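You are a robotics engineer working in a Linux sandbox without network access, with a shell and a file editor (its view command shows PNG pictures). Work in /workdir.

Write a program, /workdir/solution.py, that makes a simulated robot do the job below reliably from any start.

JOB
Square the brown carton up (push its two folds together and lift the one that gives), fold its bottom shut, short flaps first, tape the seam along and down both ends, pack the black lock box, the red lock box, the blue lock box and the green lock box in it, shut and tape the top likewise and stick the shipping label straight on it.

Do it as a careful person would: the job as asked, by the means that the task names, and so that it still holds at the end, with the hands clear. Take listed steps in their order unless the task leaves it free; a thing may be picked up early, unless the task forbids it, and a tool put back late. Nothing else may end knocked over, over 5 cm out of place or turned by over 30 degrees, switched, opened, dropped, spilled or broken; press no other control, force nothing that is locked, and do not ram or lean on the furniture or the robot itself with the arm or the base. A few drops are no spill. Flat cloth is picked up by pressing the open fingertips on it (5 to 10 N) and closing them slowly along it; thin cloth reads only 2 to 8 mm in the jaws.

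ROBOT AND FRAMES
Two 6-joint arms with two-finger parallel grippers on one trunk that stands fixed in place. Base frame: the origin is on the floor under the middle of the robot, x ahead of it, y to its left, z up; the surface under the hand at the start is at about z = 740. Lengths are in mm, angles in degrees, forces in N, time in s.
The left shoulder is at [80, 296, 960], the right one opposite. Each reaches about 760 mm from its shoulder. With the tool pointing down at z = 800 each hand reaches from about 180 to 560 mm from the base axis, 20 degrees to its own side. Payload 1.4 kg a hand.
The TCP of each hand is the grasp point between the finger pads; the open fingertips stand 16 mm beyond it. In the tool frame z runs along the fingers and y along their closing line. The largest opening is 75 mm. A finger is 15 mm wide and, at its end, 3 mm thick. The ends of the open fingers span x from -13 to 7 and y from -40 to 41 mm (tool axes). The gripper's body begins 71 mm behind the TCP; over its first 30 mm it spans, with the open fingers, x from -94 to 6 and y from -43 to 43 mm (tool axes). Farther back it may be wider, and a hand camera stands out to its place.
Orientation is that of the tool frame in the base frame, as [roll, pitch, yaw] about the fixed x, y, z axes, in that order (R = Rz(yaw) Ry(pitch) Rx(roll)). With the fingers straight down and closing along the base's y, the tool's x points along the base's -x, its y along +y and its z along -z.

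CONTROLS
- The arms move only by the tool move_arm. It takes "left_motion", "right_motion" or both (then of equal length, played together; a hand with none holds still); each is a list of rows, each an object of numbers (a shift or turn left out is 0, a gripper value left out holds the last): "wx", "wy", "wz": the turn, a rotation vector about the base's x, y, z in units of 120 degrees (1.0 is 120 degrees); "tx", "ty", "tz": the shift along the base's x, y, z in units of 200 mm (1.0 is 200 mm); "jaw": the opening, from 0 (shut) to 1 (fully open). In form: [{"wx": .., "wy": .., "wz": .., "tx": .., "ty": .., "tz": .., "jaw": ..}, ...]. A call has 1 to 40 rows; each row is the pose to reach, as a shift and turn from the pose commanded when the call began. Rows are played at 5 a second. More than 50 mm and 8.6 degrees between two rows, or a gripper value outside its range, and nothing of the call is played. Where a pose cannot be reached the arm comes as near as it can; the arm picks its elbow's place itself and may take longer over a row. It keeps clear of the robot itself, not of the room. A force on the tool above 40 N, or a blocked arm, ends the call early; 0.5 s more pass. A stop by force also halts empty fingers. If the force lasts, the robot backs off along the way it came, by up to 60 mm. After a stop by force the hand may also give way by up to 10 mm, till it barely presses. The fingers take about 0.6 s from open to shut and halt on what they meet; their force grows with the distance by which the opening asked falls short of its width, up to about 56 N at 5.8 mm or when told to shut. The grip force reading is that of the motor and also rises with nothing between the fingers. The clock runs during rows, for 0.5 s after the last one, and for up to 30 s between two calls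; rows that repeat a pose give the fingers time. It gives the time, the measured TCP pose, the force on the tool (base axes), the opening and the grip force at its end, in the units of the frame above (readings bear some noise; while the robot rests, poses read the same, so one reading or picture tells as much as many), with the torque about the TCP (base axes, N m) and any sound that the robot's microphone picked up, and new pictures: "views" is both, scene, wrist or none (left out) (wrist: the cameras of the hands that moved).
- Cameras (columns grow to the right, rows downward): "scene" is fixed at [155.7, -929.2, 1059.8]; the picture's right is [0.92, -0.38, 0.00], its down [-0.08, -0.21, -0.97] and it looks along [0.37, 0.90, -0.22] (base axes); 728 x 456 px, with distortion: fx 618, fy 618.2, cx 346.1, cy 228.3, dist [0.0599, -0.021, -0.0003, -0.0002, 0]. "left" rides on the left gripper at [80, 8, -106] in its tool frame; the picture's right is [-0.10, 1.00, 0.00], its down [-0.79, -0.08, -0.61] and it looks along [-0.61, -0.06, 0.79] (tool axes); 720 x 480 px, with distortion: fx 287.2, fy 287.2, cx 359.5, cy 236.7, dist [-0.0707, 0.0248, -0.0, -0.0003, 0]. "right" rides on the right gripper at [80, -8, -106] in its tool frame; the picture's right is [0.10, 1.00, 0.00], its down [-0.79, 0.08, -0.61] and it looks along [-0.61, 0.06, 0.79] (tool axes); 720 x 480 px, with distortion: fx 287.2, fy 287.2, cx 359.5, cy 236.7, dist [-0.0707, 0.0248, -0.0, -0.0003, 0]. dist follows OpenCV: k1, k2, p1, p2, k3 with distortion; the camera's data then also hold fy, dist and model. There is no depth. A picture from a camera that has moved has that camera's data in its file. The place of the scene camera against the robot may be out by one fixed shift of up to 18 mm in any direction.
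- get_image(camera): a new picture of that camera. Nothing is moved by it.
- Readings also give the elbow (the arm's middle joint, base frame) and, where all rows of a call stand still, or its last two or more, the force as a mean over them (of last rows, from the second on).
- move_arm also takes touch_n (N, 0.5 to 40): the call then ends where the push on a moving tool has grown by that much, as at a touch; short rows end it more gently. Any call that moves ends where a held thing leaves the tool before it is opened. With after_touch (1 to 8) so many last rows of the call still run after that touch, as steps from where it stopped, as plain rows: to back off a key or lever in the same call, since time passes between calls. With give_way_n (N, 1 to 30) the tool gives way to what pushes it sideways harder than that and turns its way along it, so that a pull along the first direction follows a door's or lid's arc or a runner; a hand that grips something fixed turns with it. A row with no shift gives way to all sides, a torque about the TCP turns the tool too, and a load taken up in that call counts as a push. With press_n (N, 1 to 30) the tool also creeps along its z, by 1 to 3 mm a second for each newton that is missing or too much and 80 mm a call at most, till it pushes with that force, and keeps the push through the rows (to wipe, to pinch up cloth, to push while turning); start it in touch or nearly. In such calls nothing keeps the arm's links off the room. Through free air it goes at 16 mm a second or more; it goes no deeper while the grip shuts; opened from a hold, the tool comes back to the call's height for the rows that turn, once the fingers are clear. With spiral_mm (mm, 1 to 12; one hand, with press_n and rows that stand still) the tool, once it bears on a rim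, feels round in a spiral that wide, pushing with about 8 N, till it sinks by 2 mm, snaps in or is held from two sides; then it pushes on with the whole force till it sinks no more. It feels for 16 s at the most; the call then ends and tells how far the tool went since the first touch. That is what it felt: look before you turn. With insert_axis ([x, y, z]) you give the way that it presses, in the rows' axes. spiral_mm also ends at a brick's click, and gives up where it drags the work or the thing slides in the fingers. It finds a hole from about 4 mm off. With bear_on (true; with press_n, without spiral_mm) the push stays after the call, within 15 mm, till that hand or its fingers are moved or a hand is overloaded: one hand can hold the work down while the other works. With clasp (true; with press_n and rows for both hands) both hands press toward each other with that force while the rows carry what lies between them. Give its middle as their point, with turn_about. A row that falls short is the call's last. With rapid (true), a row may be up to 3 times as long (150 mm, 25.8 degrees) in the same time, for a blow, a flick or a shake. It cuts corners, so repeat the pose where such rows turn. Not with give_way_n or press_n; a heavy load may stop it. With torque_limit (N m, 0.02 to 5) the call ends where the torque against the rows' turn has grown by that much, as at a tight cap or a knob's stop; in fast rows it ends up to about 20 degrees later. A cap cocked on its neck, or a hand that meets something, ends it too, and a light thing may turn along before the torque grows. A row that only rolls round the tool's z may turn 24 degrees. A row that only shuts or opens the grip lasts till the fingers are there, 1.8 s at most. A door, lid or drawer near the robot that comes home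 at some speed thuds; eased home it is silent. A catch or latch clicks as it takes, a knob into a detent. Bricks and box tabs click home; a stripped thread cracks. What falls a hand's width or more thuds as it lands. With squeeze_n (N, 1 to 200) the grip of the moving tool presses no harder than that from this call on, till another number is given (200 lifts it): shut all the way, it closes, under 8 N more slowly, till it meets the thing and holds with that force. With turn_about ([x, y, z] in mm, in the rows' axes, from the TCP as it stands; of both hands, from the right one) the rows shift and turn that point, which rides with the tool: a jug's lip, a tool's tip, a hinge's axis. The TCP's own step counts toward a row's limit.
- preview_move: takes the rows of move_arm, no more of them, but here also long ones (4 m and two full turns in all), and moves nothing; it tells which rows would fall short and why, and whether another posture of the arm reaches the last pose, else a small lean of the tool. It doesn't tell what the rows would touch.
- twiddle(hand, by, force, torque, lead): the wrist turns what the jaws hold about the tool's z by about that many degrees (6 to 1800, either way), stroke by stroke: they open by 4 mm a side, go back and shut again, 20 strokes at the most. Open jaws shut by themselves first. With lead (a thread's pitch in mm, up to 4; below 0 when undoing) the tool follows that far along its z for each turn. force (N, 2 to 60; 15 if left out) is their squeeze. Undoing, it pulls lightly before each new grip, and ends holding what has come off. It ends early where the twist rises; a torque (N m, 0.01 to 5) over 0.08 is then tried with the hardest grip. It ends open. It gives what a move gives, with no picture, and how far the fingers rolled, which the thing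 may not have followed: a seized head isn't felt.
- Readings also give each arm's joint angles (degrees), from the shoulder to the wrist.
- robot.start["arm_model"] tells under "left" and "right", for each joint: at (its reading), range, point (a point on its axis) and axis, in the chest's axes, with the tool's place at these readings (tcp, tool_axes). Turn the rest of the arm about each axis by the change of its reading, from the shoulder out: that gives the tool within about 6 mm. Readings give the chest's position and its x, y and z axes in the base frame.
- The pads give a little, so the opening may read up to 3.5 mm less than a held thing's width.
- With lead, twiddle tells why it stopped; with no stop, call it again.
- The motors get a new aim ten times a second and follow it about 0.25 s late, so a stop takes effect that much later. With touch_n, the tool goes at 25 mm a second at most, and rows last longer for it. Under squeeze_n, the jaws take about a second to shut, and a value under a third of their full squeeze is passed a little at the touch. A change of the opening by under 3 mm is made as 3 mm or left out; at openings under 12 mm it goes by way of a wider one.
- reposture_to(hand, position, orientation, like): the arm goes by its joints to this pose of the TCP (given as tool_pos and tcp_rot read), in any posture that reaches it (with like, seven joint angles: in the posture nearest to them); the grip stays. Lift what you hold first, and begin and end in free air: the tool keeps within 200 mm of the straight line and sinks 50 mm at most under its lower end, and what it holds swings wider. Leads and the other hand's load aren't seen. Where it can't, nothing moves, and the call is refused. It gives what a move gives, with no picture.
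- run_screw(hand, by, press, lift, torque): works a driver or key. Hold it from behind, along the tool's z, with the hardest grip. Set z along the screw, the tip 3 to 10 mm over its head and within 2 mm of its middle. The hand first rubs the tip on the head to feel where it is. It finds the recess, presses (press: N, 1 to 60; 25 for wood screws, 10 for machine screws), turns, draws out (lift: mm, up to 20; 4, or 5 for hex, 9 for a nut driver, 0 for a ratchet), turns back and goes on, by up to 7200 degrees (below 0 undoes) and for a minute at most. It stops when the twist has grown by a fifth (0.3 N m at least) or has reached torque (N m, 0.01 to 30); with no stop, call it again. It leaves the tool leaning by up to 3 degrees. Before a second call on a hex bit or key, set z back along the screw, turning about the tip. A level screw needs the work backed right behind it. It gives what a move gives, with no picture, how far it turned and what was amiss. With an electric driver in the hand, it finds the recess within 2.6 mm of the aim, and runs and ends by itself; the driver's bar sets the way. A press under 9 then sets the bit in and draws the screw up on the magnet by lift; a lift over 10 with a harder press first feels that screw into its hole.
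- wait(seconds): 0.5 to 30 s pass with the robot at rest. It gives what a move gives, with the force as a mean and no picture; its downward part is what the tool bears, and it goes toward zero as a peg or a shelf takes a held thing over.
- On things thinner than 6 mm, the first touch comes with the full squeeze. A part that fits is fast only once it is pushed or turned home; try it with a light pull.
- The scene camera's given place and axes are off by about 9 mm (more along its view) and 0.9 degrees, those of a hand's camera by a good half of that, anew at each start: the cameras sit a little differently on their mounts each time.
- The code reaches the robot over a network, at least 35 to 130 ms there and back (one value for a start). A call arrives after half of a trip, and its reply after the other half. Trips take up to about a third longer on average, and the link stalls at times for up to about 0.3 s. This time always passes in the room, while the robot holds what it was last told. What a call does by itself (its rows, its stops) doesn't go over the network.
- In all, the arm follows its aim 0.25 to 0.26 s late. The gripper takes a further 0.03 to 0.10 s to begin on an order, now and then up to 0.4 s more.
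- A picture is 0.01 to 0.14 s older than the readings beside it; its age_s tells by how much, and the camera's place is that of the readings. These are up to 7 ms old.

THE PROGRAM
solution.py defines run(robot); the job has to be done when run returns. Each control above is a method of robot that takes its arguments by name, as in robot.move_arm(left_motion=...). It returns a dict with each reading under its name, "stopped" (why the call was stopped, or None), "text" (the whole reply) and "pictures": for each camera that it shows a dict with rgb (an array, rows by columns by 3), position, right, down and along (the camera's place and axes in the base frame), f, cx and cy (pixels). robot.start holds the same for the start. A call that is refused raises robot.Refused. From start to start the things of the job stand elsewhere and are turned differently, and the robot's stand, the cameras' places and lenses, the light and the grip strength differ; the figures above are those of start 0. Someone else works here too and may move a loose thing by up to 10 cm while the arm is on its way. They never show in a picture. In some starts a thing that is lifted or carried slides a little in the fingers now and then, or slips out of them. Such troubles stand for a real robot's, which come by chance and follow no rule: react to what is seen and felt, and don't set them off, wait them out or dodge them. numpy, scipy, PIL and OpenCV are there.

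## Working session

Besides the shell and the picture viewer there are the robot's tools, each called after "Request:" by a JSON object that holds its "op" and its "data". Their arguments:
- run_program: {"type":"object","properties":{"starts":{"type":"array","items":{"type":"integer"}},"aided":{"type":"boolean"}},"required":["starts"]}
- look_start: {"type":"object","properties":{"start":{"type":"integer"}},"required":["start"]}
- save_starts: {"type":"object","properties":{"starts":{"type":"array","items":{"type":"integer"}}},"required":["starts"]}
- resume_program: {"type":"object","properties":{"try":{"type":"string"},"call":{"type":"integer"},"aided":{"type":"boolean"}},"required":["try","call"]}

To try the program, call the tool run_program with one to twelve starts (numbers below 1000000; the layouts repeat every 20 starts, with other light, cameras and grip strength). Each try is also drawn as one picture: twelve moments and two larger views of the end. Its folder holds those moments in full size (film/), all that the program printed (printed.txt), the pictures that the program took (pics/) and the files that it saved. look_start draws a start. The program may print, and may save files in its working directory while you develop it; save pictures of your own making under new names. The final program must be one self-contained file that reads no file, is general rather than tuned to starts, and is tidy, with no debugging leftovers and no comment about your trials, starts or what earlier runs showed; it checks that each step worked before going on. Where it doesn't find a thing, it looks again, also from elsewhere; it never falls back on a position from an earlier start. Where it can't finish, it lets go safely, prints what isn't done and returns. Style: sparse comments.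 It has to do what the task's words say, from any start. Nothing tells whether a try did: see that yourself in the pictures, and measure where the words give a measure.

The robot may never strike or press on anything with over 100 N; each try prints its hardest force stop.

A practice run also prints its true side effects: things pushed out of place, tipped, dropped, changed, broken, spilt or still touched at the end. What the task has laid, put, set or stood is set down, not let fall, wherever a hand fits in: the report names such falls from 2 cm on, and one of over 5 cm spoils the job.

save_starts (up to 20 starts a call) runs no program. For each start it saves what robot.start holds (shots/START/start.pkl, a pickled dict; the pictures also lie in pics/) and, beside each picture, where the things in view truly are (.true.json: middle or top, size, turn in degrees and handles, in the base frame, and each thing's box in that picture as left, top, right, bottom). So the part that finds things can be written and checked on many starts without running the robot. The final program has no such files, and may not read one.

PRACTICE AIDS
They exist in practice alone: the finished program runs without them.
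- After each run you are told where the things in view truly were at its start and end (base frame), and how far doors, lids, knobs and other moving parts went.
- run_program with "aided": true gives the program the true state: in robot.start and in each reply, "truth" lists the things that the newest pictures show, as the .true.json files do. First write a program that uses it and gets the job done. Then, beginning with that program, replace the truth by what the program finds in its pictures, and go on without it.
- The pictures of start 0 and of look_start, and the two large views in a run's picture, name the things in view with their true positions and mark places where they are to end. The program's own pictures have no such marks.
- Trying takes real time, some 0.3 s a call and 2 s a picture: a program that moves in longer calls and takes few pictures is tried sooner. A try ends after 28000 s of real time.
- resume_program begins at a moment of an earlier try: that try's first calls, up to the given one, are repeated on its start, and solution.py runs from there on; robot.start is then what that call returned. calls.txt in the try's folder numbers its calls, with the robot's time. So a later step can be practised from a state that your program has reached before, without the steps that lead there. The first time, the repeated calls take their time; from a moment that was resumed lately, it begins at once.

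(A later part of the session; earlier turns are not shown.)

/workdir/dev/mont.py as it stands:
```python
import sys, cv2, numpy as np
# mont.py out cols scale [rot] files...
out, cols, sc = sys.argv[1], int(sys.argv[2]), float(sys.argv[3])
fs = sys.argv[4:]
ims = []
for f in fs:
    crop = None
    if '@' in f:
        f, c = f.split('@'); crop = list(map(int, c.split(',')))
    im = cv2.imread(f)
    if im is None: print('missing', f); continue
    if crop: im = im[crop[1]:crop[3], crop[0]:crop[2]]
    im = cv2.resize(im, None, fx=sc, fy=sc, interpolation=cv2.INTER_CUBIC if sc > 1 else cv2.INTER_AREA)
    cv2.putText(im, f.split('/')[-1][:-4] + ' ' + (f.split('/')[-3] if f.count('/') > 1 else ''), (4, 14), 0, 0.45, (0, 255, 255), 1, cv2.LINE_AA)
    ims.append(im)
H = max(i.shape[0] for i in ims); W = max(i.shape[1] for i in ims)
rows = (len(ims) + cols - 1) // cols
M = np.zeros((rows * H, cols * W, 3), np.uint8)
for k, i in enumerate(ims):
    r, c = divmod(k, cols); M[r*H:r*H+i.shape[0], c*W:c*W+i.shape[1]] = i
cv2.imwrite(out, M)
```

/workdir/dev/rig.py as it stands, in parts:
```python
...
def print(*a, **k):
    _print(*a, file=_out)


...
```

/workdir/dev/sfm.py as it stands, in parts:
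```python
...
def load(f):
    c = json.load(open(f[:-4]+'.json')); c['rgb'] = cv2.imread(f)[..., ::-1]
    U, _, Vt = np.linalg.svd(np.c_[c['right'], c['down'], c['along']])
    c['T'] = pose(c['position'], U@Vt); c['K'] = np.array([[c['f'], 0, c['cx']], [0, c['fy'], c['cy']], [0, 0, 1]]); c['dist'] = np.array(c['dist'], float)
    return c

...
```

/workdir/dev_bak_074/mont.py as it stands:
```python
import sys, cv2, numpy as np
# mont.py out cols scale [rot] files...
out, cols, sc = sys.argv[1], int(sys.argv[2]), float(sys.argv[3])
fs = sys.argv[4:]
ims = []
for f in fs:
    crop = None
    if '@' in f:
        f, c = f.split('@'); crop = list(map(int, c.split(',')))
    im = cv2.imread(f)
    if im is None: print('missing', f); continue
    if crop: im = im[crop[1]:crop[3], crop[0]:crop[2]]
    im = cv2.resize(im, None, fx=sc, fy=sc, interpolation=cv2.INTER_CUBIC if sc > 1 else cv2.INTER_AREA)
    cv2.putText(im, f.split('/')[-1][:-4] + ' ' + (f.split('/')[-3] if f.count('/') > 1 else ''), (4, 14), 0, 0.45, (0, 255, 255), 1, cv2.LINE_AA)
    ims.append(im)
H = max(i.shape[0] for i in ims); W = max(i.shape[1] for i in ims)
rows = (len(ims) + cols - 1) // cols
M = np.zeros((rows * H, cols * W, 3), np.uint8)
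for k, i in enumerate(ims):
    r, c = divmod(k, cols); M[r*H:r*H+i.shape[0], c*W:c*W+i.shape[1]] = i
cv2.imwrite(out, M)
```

View /workdir/v/m105a.png

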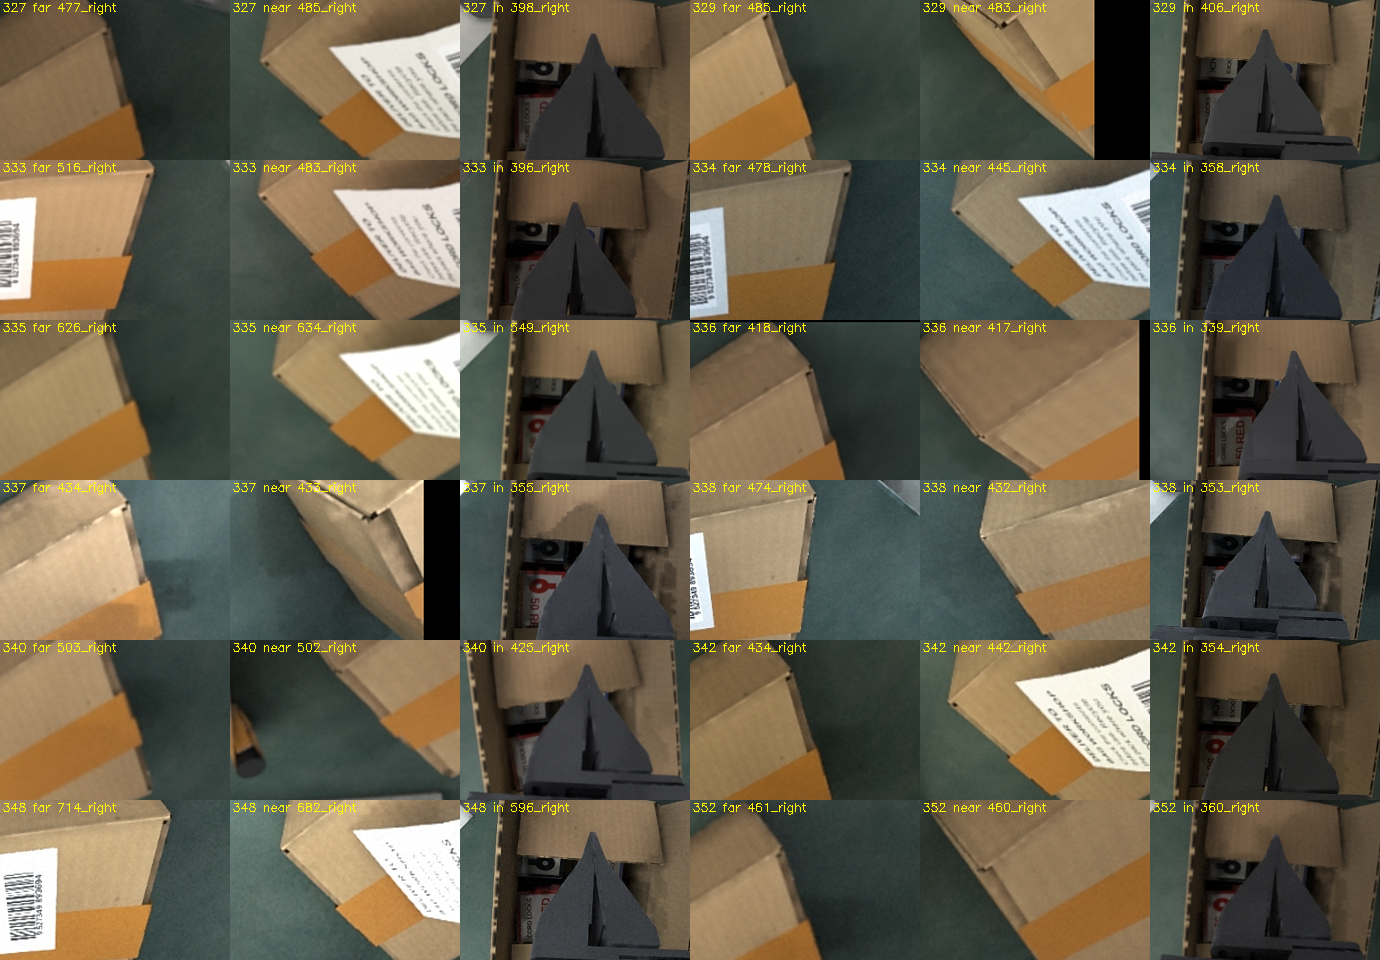

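View /workdir/v/m105c.png

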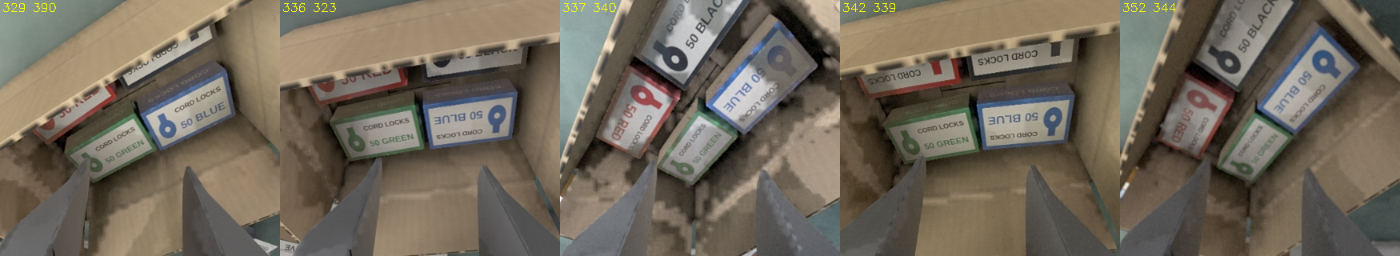

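```bash
cd /workdir && python3 -c "
import cv2,glob
im=cv2.imread('runs/105_start335/film.png');print(im.shape)
im=cv2.imread(sorted(glob.glob('runs/105_start335/film/*'))[-1]);print(im.shape)
"
```

```text
(1000, 1280, 3)
(400, 640, 3)
```

View /workdir/runs/105_start335/film.png

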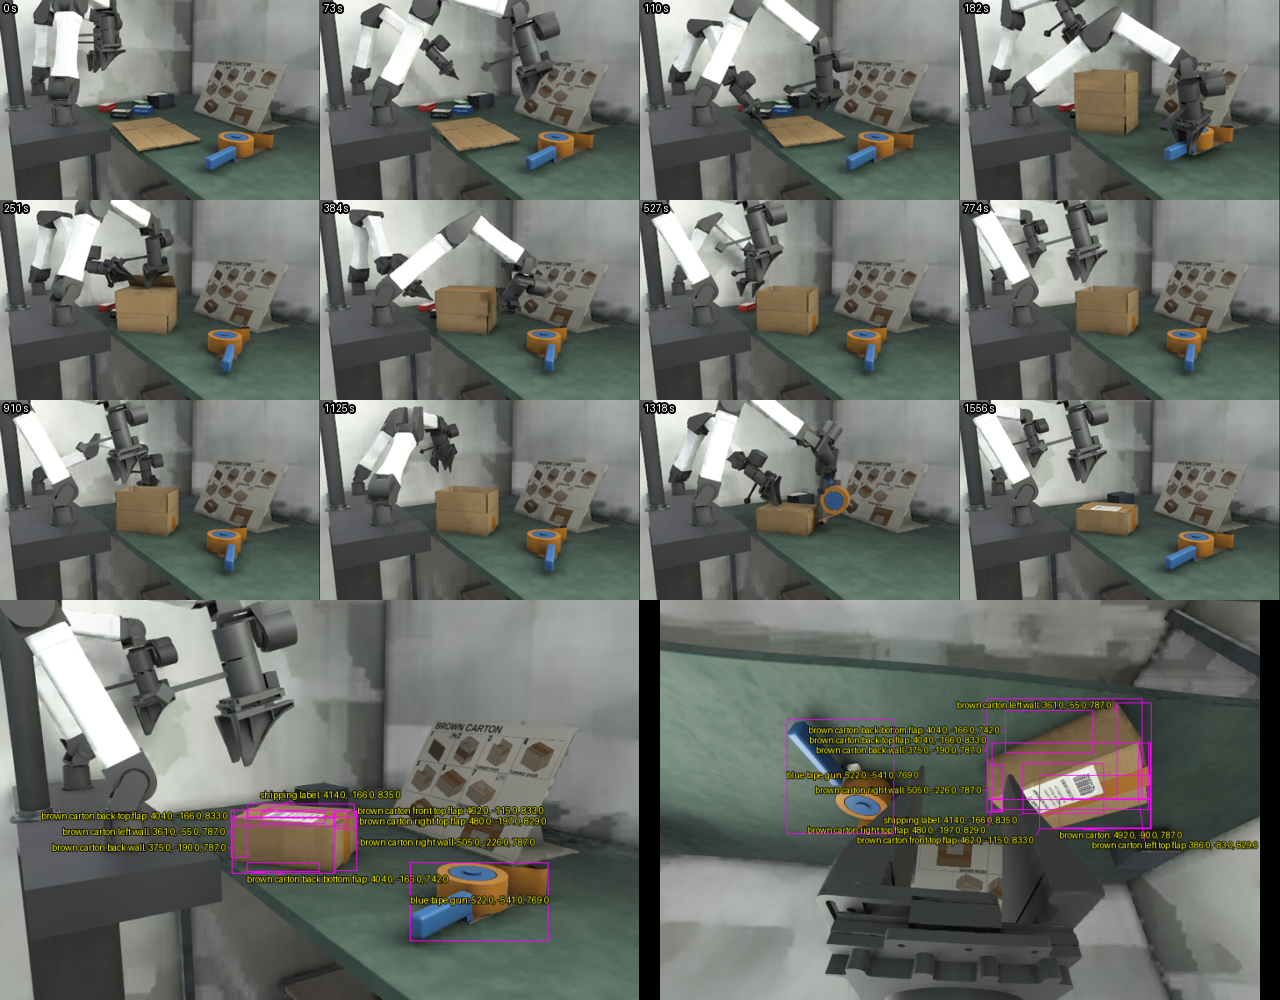

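```bash
cd /workdir && cat > /tmp/ends.py <<'E'
import cv2,glob,sys,numpy as np
t=[]
for d in sorted(glob.glob(f'runs/{sys.argv[1]}_start*')):
    im=cv2.imread(sorted(glob.glob(d+'/film/*'))[-1])
    h=cv2.cvtColor(im,cv2.COLOR_BGR2HSV); m=((h[...,0]>8)&(h[...,0]<26)&(h[...,1]>70)&(h[...,2]>50)).astype(np.uint8); m[:,400:]=0; m[:150]=0
    n,l,st,c=cv2.connectedComponentsWithStats(cv2.morphologyEx(m,cv2.MORPH_OPEN,np.ones((9,9),np.uint8))); k=1+np.argmax(st[1:,4]); x,y=c[k]
    im=cv2.warpAffine(im,np.array([[2.3,0,170-2.3*x],[0,2.3,115-2.3*y]]),(340,220),flags=cv2.INTER_CUBIC)
    im=(255*(im/255.)**.75).astype(np.uint8); cv2.putText(im,d[-3:],(2,14),0,.5,(0,0,255),1); t.append(im)
t+=[0*t[0]]*(-len(t)%4)
cv2.imwrite('v/m.png',np.vstack([np.hstack(t[i:i+4]) for i in range(0,len(t),4)]))
E
python3 /tmp/ends.py 105; cat dev/pack.py | cut -c1-230
```

```text
SLOTS = ((False, 1), (False, -1), (True, 1), (True, -1))


class PackJob(FoldJob):
    def inside(self, x, y, z, tilt, yaw):
        """A box in the carton, by its middle and that middle's height over the floor."""
        x, y, z, tilt, yaw = np.broadcast_arrays(x, y, z + FLOOR - TALL / 2 - self.below, tilt, yaw)
        return self.carton @ pose(np.stack([x, y, z], -1), turn(-Y, tilt) @ turn(Z, yaw)) @ pose(-18 * Z)

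    def in_carton(self, B):
        return apply(inv(self.carton), apply(B, 18 * Z))

    def slot_ways(self, slot, grips):
        """For each grip, the best way of lowering a box into a corner of the carton: score, grip, the box's way and the least gap on it."""
        (far, end), arm = slot, self.right
        x, y, tilt, way_round, layer = (a[:, None] for a in combinations(
            [22, 28, 34] if far else [-18, -12, -6], [54] if end > 0 else np.arange(-60, -46, 3), [10, 15, 20] if far else [-4, 0, 4], [90, -90], [0, 37]))
        share, heights = np.array([0, .35, .75, 1, 1]), np.array([195, 145, 100, 62, 21]) + layer * np.array([0, 0, 0, .4, 1])
        B = self.inside(x * share, y * (.6 + .4 * share), heights + np.abs(tilt) / 2, 15 + (tilt - 15) * np.minimum(1.6 * share, 1), way_round)
        walls = [b for name, b in self.blocks.items() if name.startswith(('carton wall', 'carton flap', *self.packed))]
        loose = self.box_gap(B, walls).min(1)
        usable = (layer[:, 0] > 0) == (loose[layer[:, 0] == 0].max() < -3)
        others = tuple(name for name in self.blocks if not name.startswith(('carton wall', 'carton flap', 'leaflet', *self.packed)))
        found = []
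        for grip in grips:
            room = arm.room(B @ grip).min(1)
            i = np.flatnonzero((room > 1) & usable)
            if len(i):
                with arm.supposing(held=NOTHING):
                    gap = self.clearance('right', B[i] @ grip, others, 63, True).min(1)
                score = np.minimum(gap, 7) + np.minimum(loose[i], 7) + np.minimum(room[i], 8) / 2 - np.abs(tilt[i, 0]) / 10 - x[i, 0] * (not far) / 8
                k = score.argmax()
                found.append((score[k], grip, B[i[k]], min(gap[k], loose[i[k]])))
                self.info = np.array([gap[k], loose[i[k]], room[i[k]], x[i[k], 0], y[i[k], 0], tilt[i[k], 0], way_round[i[k], 0], layer[i[k], 0]])  # dev
        if not found:
            raise Failed('no way into the carton')
        return sorted(found, key=lambda f: -f[0])

    def draw_near(self, colour):
        """The shut fingers draw a box to the near wall."""
        x, y, z = self.in_carton(self.boxes[colour])
        tilt, lean, off, way_round = (a[:, None] for a in combinations([0, 4, 8, 12], np.arange(0, 25, 4), np.arange(-20, 21, 5), [90, -90]))
        tips = np.stack(np.broadcast_arrays([x + 20, x + 42, x + 42, -16, -6, -6], (y + off) * [.6, 1, 1, 1, 1, .6], z + np.array([150, 40, 6, 6, 40, 150])), -1)
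        ways = self.carton @ tip_at(tips, turn(-Y, np.maximum(tilt, [8, 0, 0, 0, 0, 0])) @ turn(Z, way_round) @ turn(-Y, lean) @ axes(-Z, x=X))
        gap = self.clearance('right', ways, ('carton inside', colour), 0, True).min(1)
        aside = np.maximum(np.abs(off - way_round / 15) - 8, 0)[:, 0]
        i = np.argmax(np.where(self.right.room(ways).min(1) > 1, np.minimum(gap, 6) - aside / 2, -99))
        print('draw', gap[i], [a[i, 0] for a in (tilt, lean, off, way_round)])  # dev
        if not self.arrive({'right': ways[i, 0]}, self.find_carton, jaw={'right': 0}):
            return
        self.go(right=ways[i, 1:3], speed=90, hold=1)
        if norm(self.right.lag) < 12:
            self.go(right=ways[i, 3], speed=35, push={'right': -self.carton[:3, 0]}, hold=2)
            self.state('drawn', apply(inv(self.carton), self.right.tip), self.right.exerted())  # dev
            self.go(right=ways[i, 4:], speed=110, push={'right': 0 * Z})
            self.put_box(colour, self.inside(-45, y, 18, 0, 90))
        else:
            self.go(right=ways[i, 1::-1], speed=110)

    def look_inside(self):
        """Finds the carton and the boxes on its floor anew."""
        self.find_carton()
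        K, unseen = self.carton, list(self.packed)
        panels = [(K @ flap_pose(side, 0), K @ flap_pose(side, angle), (LONG if side % 180 == 0 else WIDE) / 2) for side, angle in self.flaps.items()]
        for look in ((250, 85, 0), (260, 75, 50), (260, 75, -50)):
            for view in self.watch(apply(K, -10 * Z), ('right',), *look) if unseen else ():
                view.hide(pose(), [np.r_[apply(W, [[0, -a, -TALL], [0, a, -TALL]]), apply(F, [[0, -a, FLAP], [0, a, FLAP]])]
                                   for W, F, a in panels if apply(inv(W), view.T[:3, 3])[0] > 0], 3)
                for colour in list(unseen):
                    others = [self.boxes[c][:2, 3] for c in self.packed if c != colour]
                    right = lambda p: all(norm(p[:2] - q) > 48 for q in others) and (np.abs(self.in_carton(place(p))[:2]) < [55, 85]).all()
                    p = PACKED_TOP.spot([view], placing(self.boxes[colour]), (.75, 100), 60, np.arange(-45, 46, 7.5), right)
                    print('   inside', self.count, colour, [(round(f[1], 2), round(f[2])) for f in PACKED_TOP.fits])  # dev
                    if p is not None:
                        self.put_box(colour, place(p, TABLE + FLOOR))
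                        unseen.remove(colour)
        self.show_packed()  # dev
        print('unseen', unseen)  # dev

    def pack_box(self, colour, slot):
        lean, offset = combinations([16, 20, 24], [-28, -20, -12, -4, 4])
        for attempt in range(8):
            self.set_up()
            options = [(o[0] - abs(apply(o[1], TIP)[0]) / 30, o[1]) for o in self.slot_ways(slot, box_grip(lean, offset, 0, 16))]
            score, grips = map(np.array, zip(*sorted((o for o in options if o[0] > max(o[0] for o in options) - 1.5), key=lambda o: -o[0])))
            both = (pose(R=turn(Z, [0, 180.]))[:, None] @ grips).reshape(-1, 4, 4)
            found = self.right_holds(colour, self.boxes[colour], self.boxes[colour] @ both, np.tile(score, 2), 10)
            if not found:
                if not self.move_box(colour, self.free_places(colour, [block(self.carton, *outline(self.below)[[0, -1]])], grips[0])):
                    break
                continue
            twin, i = divmod(found[0][1], len(grips))
            self.put_box(colour, self.boxes[colour] @ pose(R=turn(Z, 180. * twin)))
            self.park('left')
            if self.take_box('right', colour, grips[i]):
                if self.enter(slot, -2 - 3 * attempt):
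                    return
                self.set_box('right', self.boxes[colour])
        raise Failed(f'the {colour} box cannot be packed')

    def enter(self, slot, least):
        """Lowers the box in the hand into the carton. False where there is no way in as it sits in the fingers."""
        for attempt in range(5):
            score, grip, way, gap = self.slot_ways(slot, [self.grip])[0]
            print('slot', self.carrying, round(score, 1), self.info, apply(grip, TIP), rotvec(grip[:3, :3] @ axes(-Z, x=X).T))  # dev
            if gap < least:
                return False
            there = self.arrive({'right': way[0] @ grip}, self.find_carton)
            self.check_box('right')
            if there and near(grip, self.grip, 3, 3):
                way = way @ self.grip
                self.go(right=way[1:4], speed=70, spin=25)
                if norm(self.right.lag) < 12:
                    self.leave_box(way)
                    return True
                self.go(right=way[2::-1], speed=70, spin=25)
                self.inspect_carton()
        return False

    def leave_box(self, way):
        colour = self.carrying
        self.go(right=way[4], speed=40, hold=1)
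        self.show_box('right', colour)  # dev
        B = self.right.now @ inv(self.grip)
        self.release('right', 63)
        self.put_box(colour, place([*apply(B, 18 * Z)[:2], bearing(B[:3, 0])], TABLE + FLOOR))
        self.packed.append(colour)
        self.go(right=way[3::-1], speed=110)

    def seek_box(self, colour):
        """Finds a box that has left the fingers, on the table or in the carton."""
        with suppress(Failed):
            self.find_box(colour)
        if self.taped and (np.abs(self.in_carton(self.boxes[colour])[:2]) < [WIDE / 2, LONG / 2]).all():
            self.packed.append(colour)
            self.look_inside()

    def pack(self):
        for colour, (far, end) in zip(COLOURS, SLOTS):
            if colour not in self.packed:
                self.pack_box(colour, (far, end))
                if far:
                    self.look_inside()
            for attempt in range(3):
                if not far and len(self.packed) < 3 and -36 < self.in_carton(self.boxes[colour])[0] < 20:
                    self.draw_near(colour)
                    self.look_inside()
```

View /workdir/v/m.png

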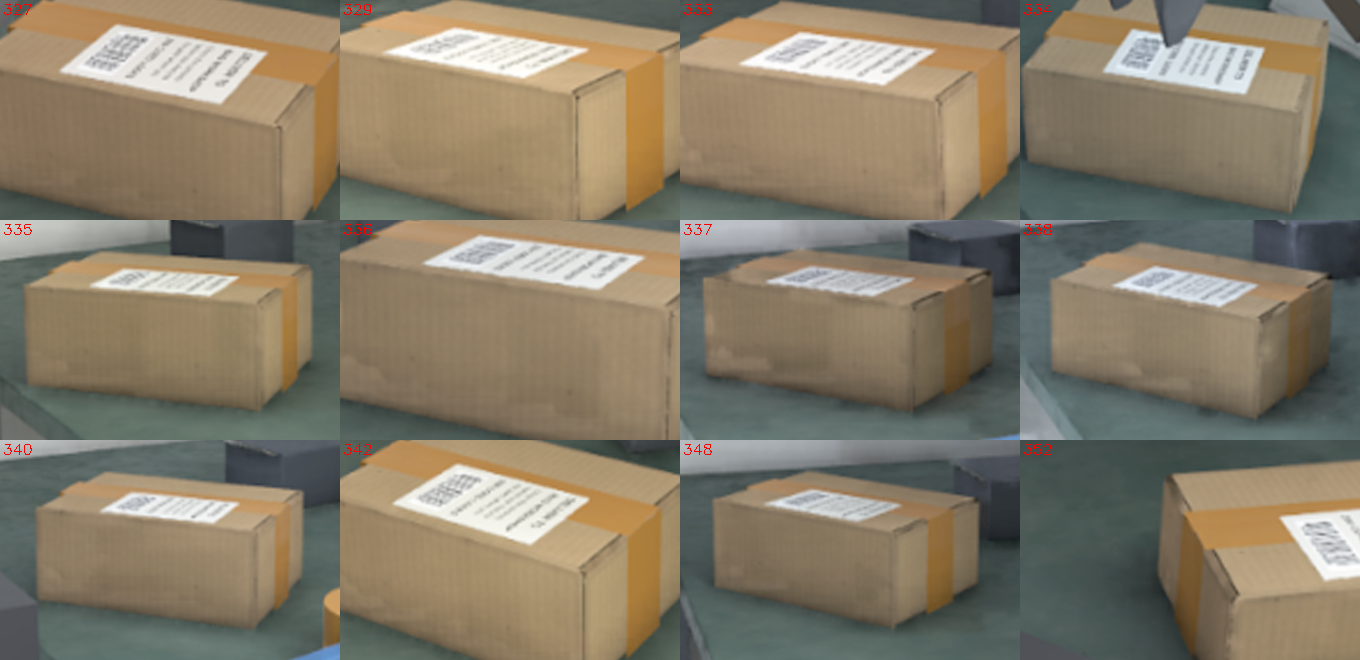

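```bash
cd /workdir && python3 dev/mont.py v/m.png 2 1 $(ls runs/105_start334/film/* | tail -1) $(ls runs/105_start336/film/* | tail -1); python3 - <<'E'
import glob,json
num=lambda f:int(f.split('/')[-1].split('_')[0])
fs=sorted(glob.glob('runs/105_start335/pics/*.json'),key=num)
print(json.load(open(fs[5])).keys())
print(' '.join(f"{num(f)}{f.split('_')[-1][0]}:{[round(v) for v in json.load(open(f))['position']]}".replace(' ','') for f in fs if 335<num(f)<540))
E
cat dev/boxes.py | cut -c1-230
```

```text
dict_keys(['position', 'right', 'down', 'along', 'f', 'cx', 'cy', 'fy', 'dist', 'model', 'age_s'])
336l:[403,284,1043] 336r:[410,68,966] 339l:[530,235,933] 343l:[405,284,1042] 343r:[411,65,965] 347l:[526,241,934] 351l:[405,285,1043] 351r:[410,70,962] 357l:[183,158,1067] 357r:[230,-238,1119] 361l:[506,230,929] 365l:[403,283,1042] 365r:[410,70,965] 368l:[503,231,931] 372l:[404,285,1047] 372r:[409,69,964] 375l:[504,232,929] 380l:[405,284,1044] 380r:[412,67,968] 383l:[507,228,928] 387r:[413,69,966] 387l:[405,282,1043] 390l:[505,226,929] 395l:[405,281,1045] 395r:[407,67,967] 401r:[230,-236,1116] 401l:[181,154,1066] 404l:[528,235,930] 408r:[376,26,1003] 408l:[405,284,1042] 411l:[531,236,935] 416l:[406,283,1042] 416r:[374,26,1003] 419l:[529,235,934] 423r:[377,25,1007] 423l:[405,285,1043] 426l:[527,240,932] 430r:[377,25,1005] 430l:[405,284,1044] 434l:[532,236,932] 438r:[374,25,1004] 438l:[404,282,1047] 444r:[234,-236,1115] 444l:[182,158,1069] 447l:[530,240,933] 451l:[414,332,1041] 451r:[411,68,963] 455l:[527,235,934] 459l:[416,331,1043] 459r:[412,68,964] 462l:[530,238,935] 466r:[410,63,965] 466l:[414,333,1044] 469l:[529,239,933] 474r:[412,67,962] 474l:[415,333,1040] 477l:[531,234,935] 481l:[414,330,1044] 481r:[412,68,964] 487r:[215,-180,1116] 487l:[180,156,1069] 490l:[553,247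,938] 494r:[372,27,1007] 494l:[414,330,1047] 498l:[446,185,899] 502r:[371,16,1008] 502l:[407,326,1042] 505l:[565,278,935] 509l:[413,361,1044] 509r:[370,161,963] 511l:[565,185,887] 514l:[566,183,884] 515l:[264,152,880] 520l:[261,155,878] 522r:[403,53,962] 525r:[402,54,967] 526r:[473,-213,1090] 532l:[190,140,1053] 532r:[225,-178,1099] 533r:[336,-164,1005] 534l:[232,95,1010] 534r:[244,-232,1100] 535r:[422,-324,1003] 535l:[270,72,994]


BOX_MASS, FLAT_PLACE = .2, np.array([465., -90, 0])
BOX_BALLS = np.array([[x, y, 18, 18] for x in (-30, 0, 30) for y in (-10, 10)] +
                     [[x, y, z, 5] for x in (-43, 0, 43) for y in (-23.5, 23.5) for z in (5, 31)])
BOX_TOUCHES = np.array([[*(heading(a) + s * heading(a + 90)) * BOX / 2 + 18 * Z, *heading(a)] for a in SIDES for s in (-.7, 0, .7)])


def box_grip(lean, offset, way_round=0, depth=17):
    """The tool in a box's frame, its fingers on the long sides."""
    lean, offset, way_round, depth = np.broadcast_arrays(lean, offset, way_round, depth)
    return pose(R=turn(Z, way_round)) @ tip_at(np.stack([offset, 0 * offset, BOX[2] - depth], -1), turn(-Y, lean) @ axes(-Z, x=X))


LEAN, OFFSET, WAY_ROUND, ASKEW = combinations(np.arange(-60, 61, 10), [-20, 0, 20], [0, 180], np.arange(-24, 25, 8))
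BOX_GRIPS = box_grip(LEAN, OFFSET, WAY_ROUND, 20)


def over(T):
    """Short ways down to these tool poses."""
    return np.stack([shifted(T @ pose(-35 * Z), 25 * Z), shifted(T, 24 * Z), T], -3)


def askew(side):
    return pose(18 * Z, turn(X, side)) @ pose(-18 * Z)


class Boxes(Seeing):
    """Finds room on the table and moves the lock boxes."""

    def room_for(self, F, lo, hi, skip):
        """How far a footprint at the places F stays from the other things."""
        P = apply(F[..., None, :, :], ring(rectangle(lo[0], hi[0], lo[1], hi[1], 12), 10))
        return np.min([block_gap(P, 0, *b) for name, b in self.blocks.items() if not name.startswith(('table', *skip))], 0)

    def besides(self, thing):
        return [b for name, b in self.blocks.items() if not name.startswith(('table', thing, *self.packed))]

    def box_gap(self, B, blocks):
        P = apply(B[..., None, :, :], BOX_BALLS[:, :3])
        return np.min([block_gap(P, BOX_BALLS[:, 3], *b) for b in blocks], 0)

    def choose_work_place(self):
        """Where the carton is to stand, and what has to stay free for it."""
        x, y, yaw = combinations([410, 425, 440], np.arange(-165, -84, 10), [WORK_YAW])
        F = pose(np.c_[x, y, 0 * x + TABLE], turn(Z, yaw))
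        skip = ('carton', 'platform', *COLOURS)
        room = np.minimum(self.room_for(F, [-90, -120], [155, 120], skip), 50) + np.minimum(self.room_for(F, [-30, -200], [30, 0], (*skip, 'gun')), 50)
        edge = self.on_table(apply(F[:, None], rectangle(-90, 90, -115, 115))).min(1)
        self.work = F[np.argmax(room + np.minimum(edge, 20) * 3 - np.hypot(x - 425, y + 135) / 3)]
        self.zone = block(self.work, [-95, -125, 0], [155, 125, 36])
        print('work', placing(self.work), room.max(), edge.max())  # dev
        self.make_room([self.zone], [block(place(FLAT_PLACE), [-190, -275, 0], [135, 125, 36])])

    def make_room(self, blocks, spare=()):
        for colour in sorted(set(COLOURS) - set(self.packed), key=lambda c: self.box_gap(self.boxes[c], blocks)):
            if self.box_gap(self.boxes[colour], blocks) < 5:
                self.move_box(colour, self.free_places(colour, [*blocks, *spare]))

    def free_places(self, colour, avoid=(), grip=None):
        """Places for a box on the table, best first; with a grip, those at which the right hand can take it so."""
        x, y, yaw = combinations(np.arange(235, 690, 25), np.arange(-385, 400, 25), np.arange(0, 360 if grip is not None else 180, 20))
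        B = pose(np.c_[x, y, 0 * x + TABLE], turn(Z, yaw))
        room = self.box_gap(B, [self.zone, *avoid, *self.besides(colour)])
        sides = self.box_gap(B[:, None] @ pose([[0, 30, 0], [0, -30, 0]]), self.besides(colour)).min(1)
        usable = (room > 18) & (sides > 0) & (self.on_table(B[:, :3, 3]) > 60)
        B, bonus = B[usable], np.minimum(room, 50)[usable] / 10
        if grip is None:
            handy = [np.abs(norm(B[:, :2, 3] - [60, 300 * SIDE[h]], axis=1) - 380) / 40 + np.abs(B[:, 1, 3] - 150) / 60 - bonus for h in HANDS]
            return B[np.transpose([np.argsort(cost)[:160:4] for cost in handy]).ravel()]
        return B[[i for score, i in self.right_holds(colour, B, B @ grip, bonus + np.minimum(B[:, 1, 3], 0) / 25)[:120:2]]]

    def lifts(self, h, colour, B, T, bonus, most=15, count=200):
        """Ranks tool poses for taking or leaving a box at B. The box stays clear of the label's free end, and the hand of the platform."""
        ways, arm = over(T), self.arms[h]
        free = np.flatnonzero((arm.room(T) > 2) & (self.box_gap(ways @ (inv(T) @ B)[:, None], [self.blocks['label']]).min(1) > 5))
        free = free[arm.off_platform(ways[free]).min(1) > 9]
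        return [(score, free[i]) for score, i in self.ranked(h, ways[free], (colour, 'table'), 75, bonus[free], False, most, count)]

    def right_holds(self, *args):
        """The same for the right hand while the left arm stands aside."""
        with self.left.supposing(q=self.left.joints(self.aside('left'))):
            return self.lifts('right', *args)

    def hold_box(self, h, grip):
        self.grip = grip
        self.arms[h].hold(grip, BOX_BALLS, 18 * Z, BOX_MASS)

    def take_box(self, h, colour, grip, side=0):
        """False where the box is no longer where it was, or is missed."""
        arm, above = self.arms[h], over(self.boxes[colour] @ askew(side) @ grip)[0]
        if not self.arrive({h: above}, lambda views: self.find_box(colour, views), jaw={h: 75}):
            return False
        B, share, length = BOX_TOP.carried([v for v in self.seen() if v.hand == h], self.boxes[colour], [8, 8, 5, .1, .1, 3], np.zeros((1, 6)))
        print('   close', (B - self.boxes[colour])[:3, 3], round(share, 2), round(length))  # dev
        way = over((B if share > .8 and length > 200 else self.boxes[colour]) @ askew(side) @ grip)
        if arm.room(way).min() < 1:
            return False
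        self.go(**{h: way[1:]}, speed=60, hold=1)
        if norm(arm.lag) < 12:
            self.stay(h, jaw={h: 0}, hold=4, squeeze_n=20)
        if not 51 < arm.width < 59 + abs(side) / 2.5:
            self.stay(h, jaw={h: 75}, hold=2)
            self.go(**{h: way[1::-1]}, speed=70)
            return False
        del self.blocks[colour]
        self.carrying = colour
        self.hold_box(h, grip)
        self.go(**{h: way[1::-1]}, speed=70, hold=1, views='wrist')
        self.check_box(h)
        return True

    def check_box(self, h):
        """Looks how the box sits in the fingers."""
        arm = self.arms[h]
        if arm.width < 45:
            raise Failed(f'the {self.carrying} box has left the fingers')
        B, slips = arm.now @ inv(self.grip), [[x, 0, z, 0, 0, 0] for x in (0, -8, 8) for z in (0, -6)]
        seen, share, length = BOX_TOP.carried(self.seen(False), B, [10, 1.5, 5, 1.5, 6, 1.5], slips)
        print('   in hand', self.carrying, (inv(B) @ seen)[:3, 3], rotvec((inv(B) @ seen)[:3, :3]), round(share, 2), round(length))  # dev
        if share > .8 and length > 100:
            along = B @ pose(apply(inv(B) @ seen, 36 * Z) * X)
            self.hold_box(h, inv(along if near(along @ pose(36 * Z), seen @ pose(36 * Z), 5, 6) else seen) @ arm.now)
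        self.show_box(h, self.carrying)  # dev

    def holds(self, h, colour, B, count=200):
        """The grips by which a hand can take a box that lies at B, best first."""
        ease = -np.abs(ASKEW) - np.abs(LEAN) / 15 - np.abs(OFFSET) / 10
        return self.lifts(h, colour, B, B @ askew(ASKEW) @ BOX_GRIPS, ease, 8, count)

    def plan_move(self, colour, places):
        options = []
        for h in HANDS:
            found = self.holds(h, colour, self.boxes[colour])
            if not found or not len(places):
                continue
            score, i = np.array(found[:40]).T
            k, j = combinations(np.arange(len(i)), np.arange(2 * len(places)))
            i, goals = i.astype(int)[k], places[j // 2] @ pose(R=turn(Z, 180. * (j % 2)))
            options += [(s, h, BOX_GRIPS[i[n]], ASKEW[i[n]], goals[n])
                        for s, n in self.lifts(h, colour, goals, goals @ BOX_GRIPS[i], score[k] - j / 24, count=20)[:1]]
        return max(options, key=lambda o: o[0], default=None)

    def plan_nudge(self, name, F, middle, balls, touches, lengths, worth, least):
        """The push or pull with shut fingers, at one of the touches (point, way out), that leaves the thing at F at the place of most worth."""
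        P, middle, points, options = apply(F, balls[:, :3]), apply(F, middle), apply(F, touches[:, :3]), []
        gyration, top = .66 * np.sqrt(((points - middle)[:, :2] ** 2).sum(1).mean()), (P[:, 2] + balls[:, 3]).max() - 6
        azimuth, tilt, roll = combinations(np.arange(-120, 121, 20), np.arange(-20, 61, 10), [0, 90, -90])
        R = facing(azimuth, tilt, 0, roll)
        for k, length in zip(*combinations(np.arange(len(points)), lengths)):
            out = heading(bearing(F[:3, :3] @ touches[k, 3:]))
            lever = np.cross(out, points[k] - middle)[2] / gyration
            slide = length / 4 / (1 + lever ** 2)
            step = pose(middle - slide * out, turn(Z, np.degrees(slide * lever / gyration))) @ pose(-middle)
            moves = np.array([np.linalg.matrix_power(step, n) for n in (0, 0, 1, 2, 3, 4, 4, 4)])
            moved = apply(moves[:, None], P)
            gaps = np.min([block_gap(moved, balls[:, 3], *b) for b in self.besides(name)], 0)
            value = worth(moves[-1] @ F) if gaps.min() > min(gaps[0], 5) - 1 and self.on_table(apply(moves[-1], middle)) > 60 else least
            overhang = (top - points[k, 2]) * np.maximum(R[:, :, 2] @ out / -R[:, 2, 2], 0)
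            tips = points[k] + (overhang[:, None] + [20, 20, 10, 10, 10, 10, 24, 24])[..., None] * out + np.outer([50, 0, 0, 0, 0, 0, 0, 50], Z)
            for h in HANDS if value > least else ():
                ways = tip_at(apply(moves, tips), R[:, None])
                i = np.flatnonzero(self.arms[h].room(ways[:, [0, 1, 6]]).min(1) > 2)
                i = i[ball_gap(*self.arms[h].balls(ways[i][:, [0, 1, 6]], 0), moved[[0, 1, 6]], balls[:, 3]).min(1) > 2]
                options += [(value + score, h, ways[i[j]], moves[-1] @ F)
                            for score, j in self.ranked(h, ways[i], (name,), 0, -(np.abs(tilt) / 10 + overhang / 5)[i], False, 8, 1)[:1]]
        print('nudge', name, placing(F), len(options), [(o[0], o[1], placing(o[3])) for o in sorted(options, key=lambda o: -o[0])[:1]])  # dev
        return (self.nudge, *max(options, key=lambda o: o[0])[1:]) if options else None

    def nudge(self, h, way):
        self.go(**{h: way[1]}, speed=60)
        self.go(**{h: way[2:6]}, speed=30, push={h: unit(way[5, :3, 3] - way[4, :3, 3])}, hold=1)
        self.go(**{h: way[6:]}, speed=60, push={h: 0 * Z})

    def plan_drag(self, name, F, G, spots, sides, jaw):
        """The hand and the way for fingertips that press on a thing, at one of these spots, and draw it from F to G."""
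        azimuth, tilt, side, k = combinations(np.arange(-120, 121, 20), np.arange(-20, 61, 10), sides, np.arange(len(spots)))
        holds = inv(F) @ tip_at(apply(F, spots[k]), facing(azimuth, tilt, side))
        ways = shifted(blend(F, G, [0, 0, .5, 1, 1]) @ holds[:, None], np.outer([50, 0, 0, 0, 50], Z))
        ease = -np.hypot(tilt, side) / 5 - norm(spots - spots.mean(0), axis=1)[k] / 15
        found = [(score, h, i) for h in HANDS for score, i in self.ranked(h, ways, (name, 'table'), jaw, ease, False, 8, 20)]
        score, h, i = max(found, default=(0, None, 0))
        print('drag', name, placing(F), placing(G), h, round(score, 1), azimuth[i], tilt[i], side[i], spots[k[i]])  # dev
        return (self.drag, h, ways[i], G) if found else None

    def drag(self, h, way):
        along = unit(way[3, :3, 3] - way[1, :3, 3] + 1e-6)
        self.go(**{h: shifted(way[1], 3 * Z)}, speed=60)
        self.go(**{h: way[1]}, rows=4, push={h: -8 * Z})
        self.stay(h, push={h: 2 * along - 8 * Z})
        self.go(**{h: way[2:4]}, speed=40, spin=15, hold=1)
        for pull in (3.5, 5, 6.5, 8):
            if 4 < self.arms[h].lag @ along < 45:
                self.go(**{h: way[3]}, rows=3, push={h: pull * along - 8 * Z}, hold=1)
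        self.stay(h, push={h: 0 * Z})
        self.go(**{h: way[4]})

    def slide(self, plan, put, find):
        """Nudges or drags a thing with shut fingers, if it still is where it was."""
        stroke, h, way, goal = plan
        self.stay(h, jaw={h: 0}, hold=3)
        if self.arrive({h: way[0]}, find):
            stroke(h, way)
            put(goal)
            find()

    def free_box(self, colour):
        """Pushes or draws a box that the fingers cannot take as it lies to where they can. False where neither does that."""
        B, spots = self.boxes[colour], np.array([[x, 0, 36] for x in (-20, 0, 20)])
        worth = lambda G: max([score for h in HANDS for score, i in self.holds(h, colour, G, 1)], default=-99)
        plan = self.plan_nudge(colour, B, 18 * Z, BOX_BALLS, BOX_TOUCHES, [25, 50], worth, -99)
        if plan is None:
            moves = np.array([far * heading(a) for far in (40, 70, 100) for a in range(0, 360, 30)])
            paths = shifted(B, moves[:, None] * np.linspace(0, 1, 9)[:, None])
            gaps = self.box_gap(paths, self.besides(colour))
            free = paths[(gaps.min(1) > min(gaps[0, 0], 5) - 1) & (self.on_table(paths[:, -1, :3, 3]) > 60), -1]
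            values = np.array([worth(G) - apart(B, G)[0] / 15 for G in free])
            plans = (self.plan_drag(colour, B, free[i], spots, np.arange(-30, 31, 15), 0) for i in np.argsort(-values)[:8] if values[i] > -99)
            plan = next(filter(None, plans), None)
        if plan:
            self.slide(plan, partial(self.put_box, colour), partial(self.find_box, colour))
        return bool(plan)

    def move_box(self, colour, places):
        """Sets a box down at one of these places, the earlier the better. False where it cannot be done."""
        for attempt in range(5):
            self.park(*HANDS)
            plan = self.plan_move(colour, places)
            if plan is None:
                if not (len(places) and self.free_box(colour)):
                    break
                continue
            score, h, grip, side, goal = plan
            print('move', colour, h, score, side, placing(goal))  # dev
            if self.take_box(h, colour, grip, side):
                self.set_box(h, goal)
                return True
        return False

    def set_box(self, h, goal):
        colour = self.carrying
        self.travel(**{h: over(goal @ self.grip)[0]}, views='wrist')
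        self.check_box(h)
        way = over(goal @ self.grip)
        self.go(**{h: way[1:]}, speed=50, hold=1)
        self.put_box(colour, goal)
        self.release(h, 75)
        self.go(**{h: way[1::-1]}, speed=80, hold=1, views='wrist')
        self.find_box(colour, self.seen())
```

View /workdir/v/m.png

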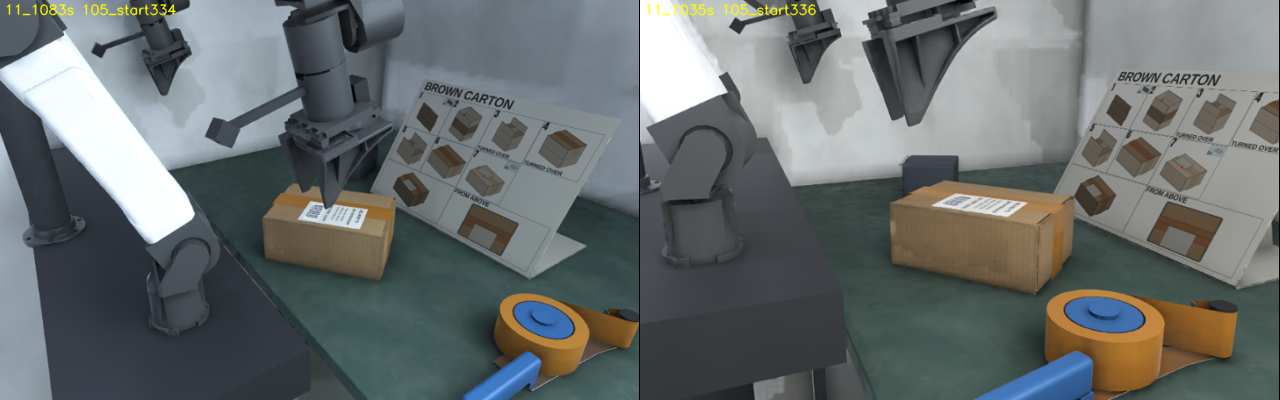

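```bash
cd /workdir && p=runs/105_start335/pics; python3 dev/mont.py v/m.png 3 .62 $p/336_left.png $p/339_left.png $p/343_left.png $p/481_left.png $p/490_left.png $p/494_left.png $p/498_left.png $p/502_left.png $p/509_left.png; python3 - <<'E'
import glob,json
num=lambda f:int(f.split('/')[-1].split('_')[0])
fs=sorted(glob.glob('runs/105_start335/pics/*.json'),key=num)
print(' '.join(f"{num(f)}{f.split('_')[-1][0]}:{[round(v) for v in json.load(open(f))['position']]}".replace(' ','') for f in fs if 305<num(f)<337))
E
grep -n "doubt" solution.py | cut -c1-220
```

```text
311r:[274,-278,1098] 311l:[292,26,1104] 312r:[355,-210,1003] 313r:[370,-140,1030] 317l:[527,235,928] 321l:[404,283,1043] 321r:[411,67,964] 324l:[525,239,929] 328l:[404,283,1043] 328r:[411,68,964] 332l:[525,237,933] 336l:[403,284,1043] 336r:[410,68,966]
456:    def __init__(self, faces, likes, step, doubt=(30, 30, 20)):
458:        self.likes, self.step, self.doubt = likes, step, np.array(doubt, float)
534:                p = p - np.linalg.solve(J.T * w @ J + np.diag(self.doubt ** -2), J.T @ (w * r) + (p - guess) / self.doubt ** 2)
550:        p, share, length = Shape(self.faces, self.likes, self.step, np.r_[4, 4, 2, self.doubt[3:] / 6]).fit(views, known)
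553:    def carried(self, views, F, doubt, slips):
557:        free = Shape(lambda p: apply(moved(p), local), self.likes, self.step, doubt)
792:        self.blocks, self.carrying, self.doubt = dict(FURNITURE), None, 0
920:        arm, rng = self.arms[h], np.random.default_rng([margin, rise, self.doubt])
1006:        bonus = bonus - np.random.default_rng(self.doubt).uniform(0, 3 * self.doubt, len(T))
1216:            return BOX_TOP.spot(views, placing(B), (.8 - .03 * self.doubt, 130), span, np.arange(-90, 90, 7.5), lambda p: box_colour(views, place(p)) == colour)
1689:        if self.seen_shear(range(-52, -11, 8)) is None and not self.doubt:
1701:        views = self.watch(apply(self.flat, [0, -20, 60]), far=380., swing=15. * self.doubt)
1702:        fits = (carton_shape(True, FLAP).spot(views, self.opened(shear), (.75 - .03 * self.doubt, 900)) for shear in (0, -18, -36))
1709:        if self.doubt:
1720:            if plan is None or flat and abs(placing(self.flat)[2]) > 21 + 4 * attempt + 15 * self.doubt:
1772:        if score < (5 if self.doubt else -3):
2009:            plan = len(places) and self.plan_nudge('gun', self.gun, GUN_MIDDLE, GUN_BALLS, touches, [40, 80, 140], worth, min(worth(self.gun), 10) - 5 * self.doubt)
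2735:            for self.doubt in range(5):
```

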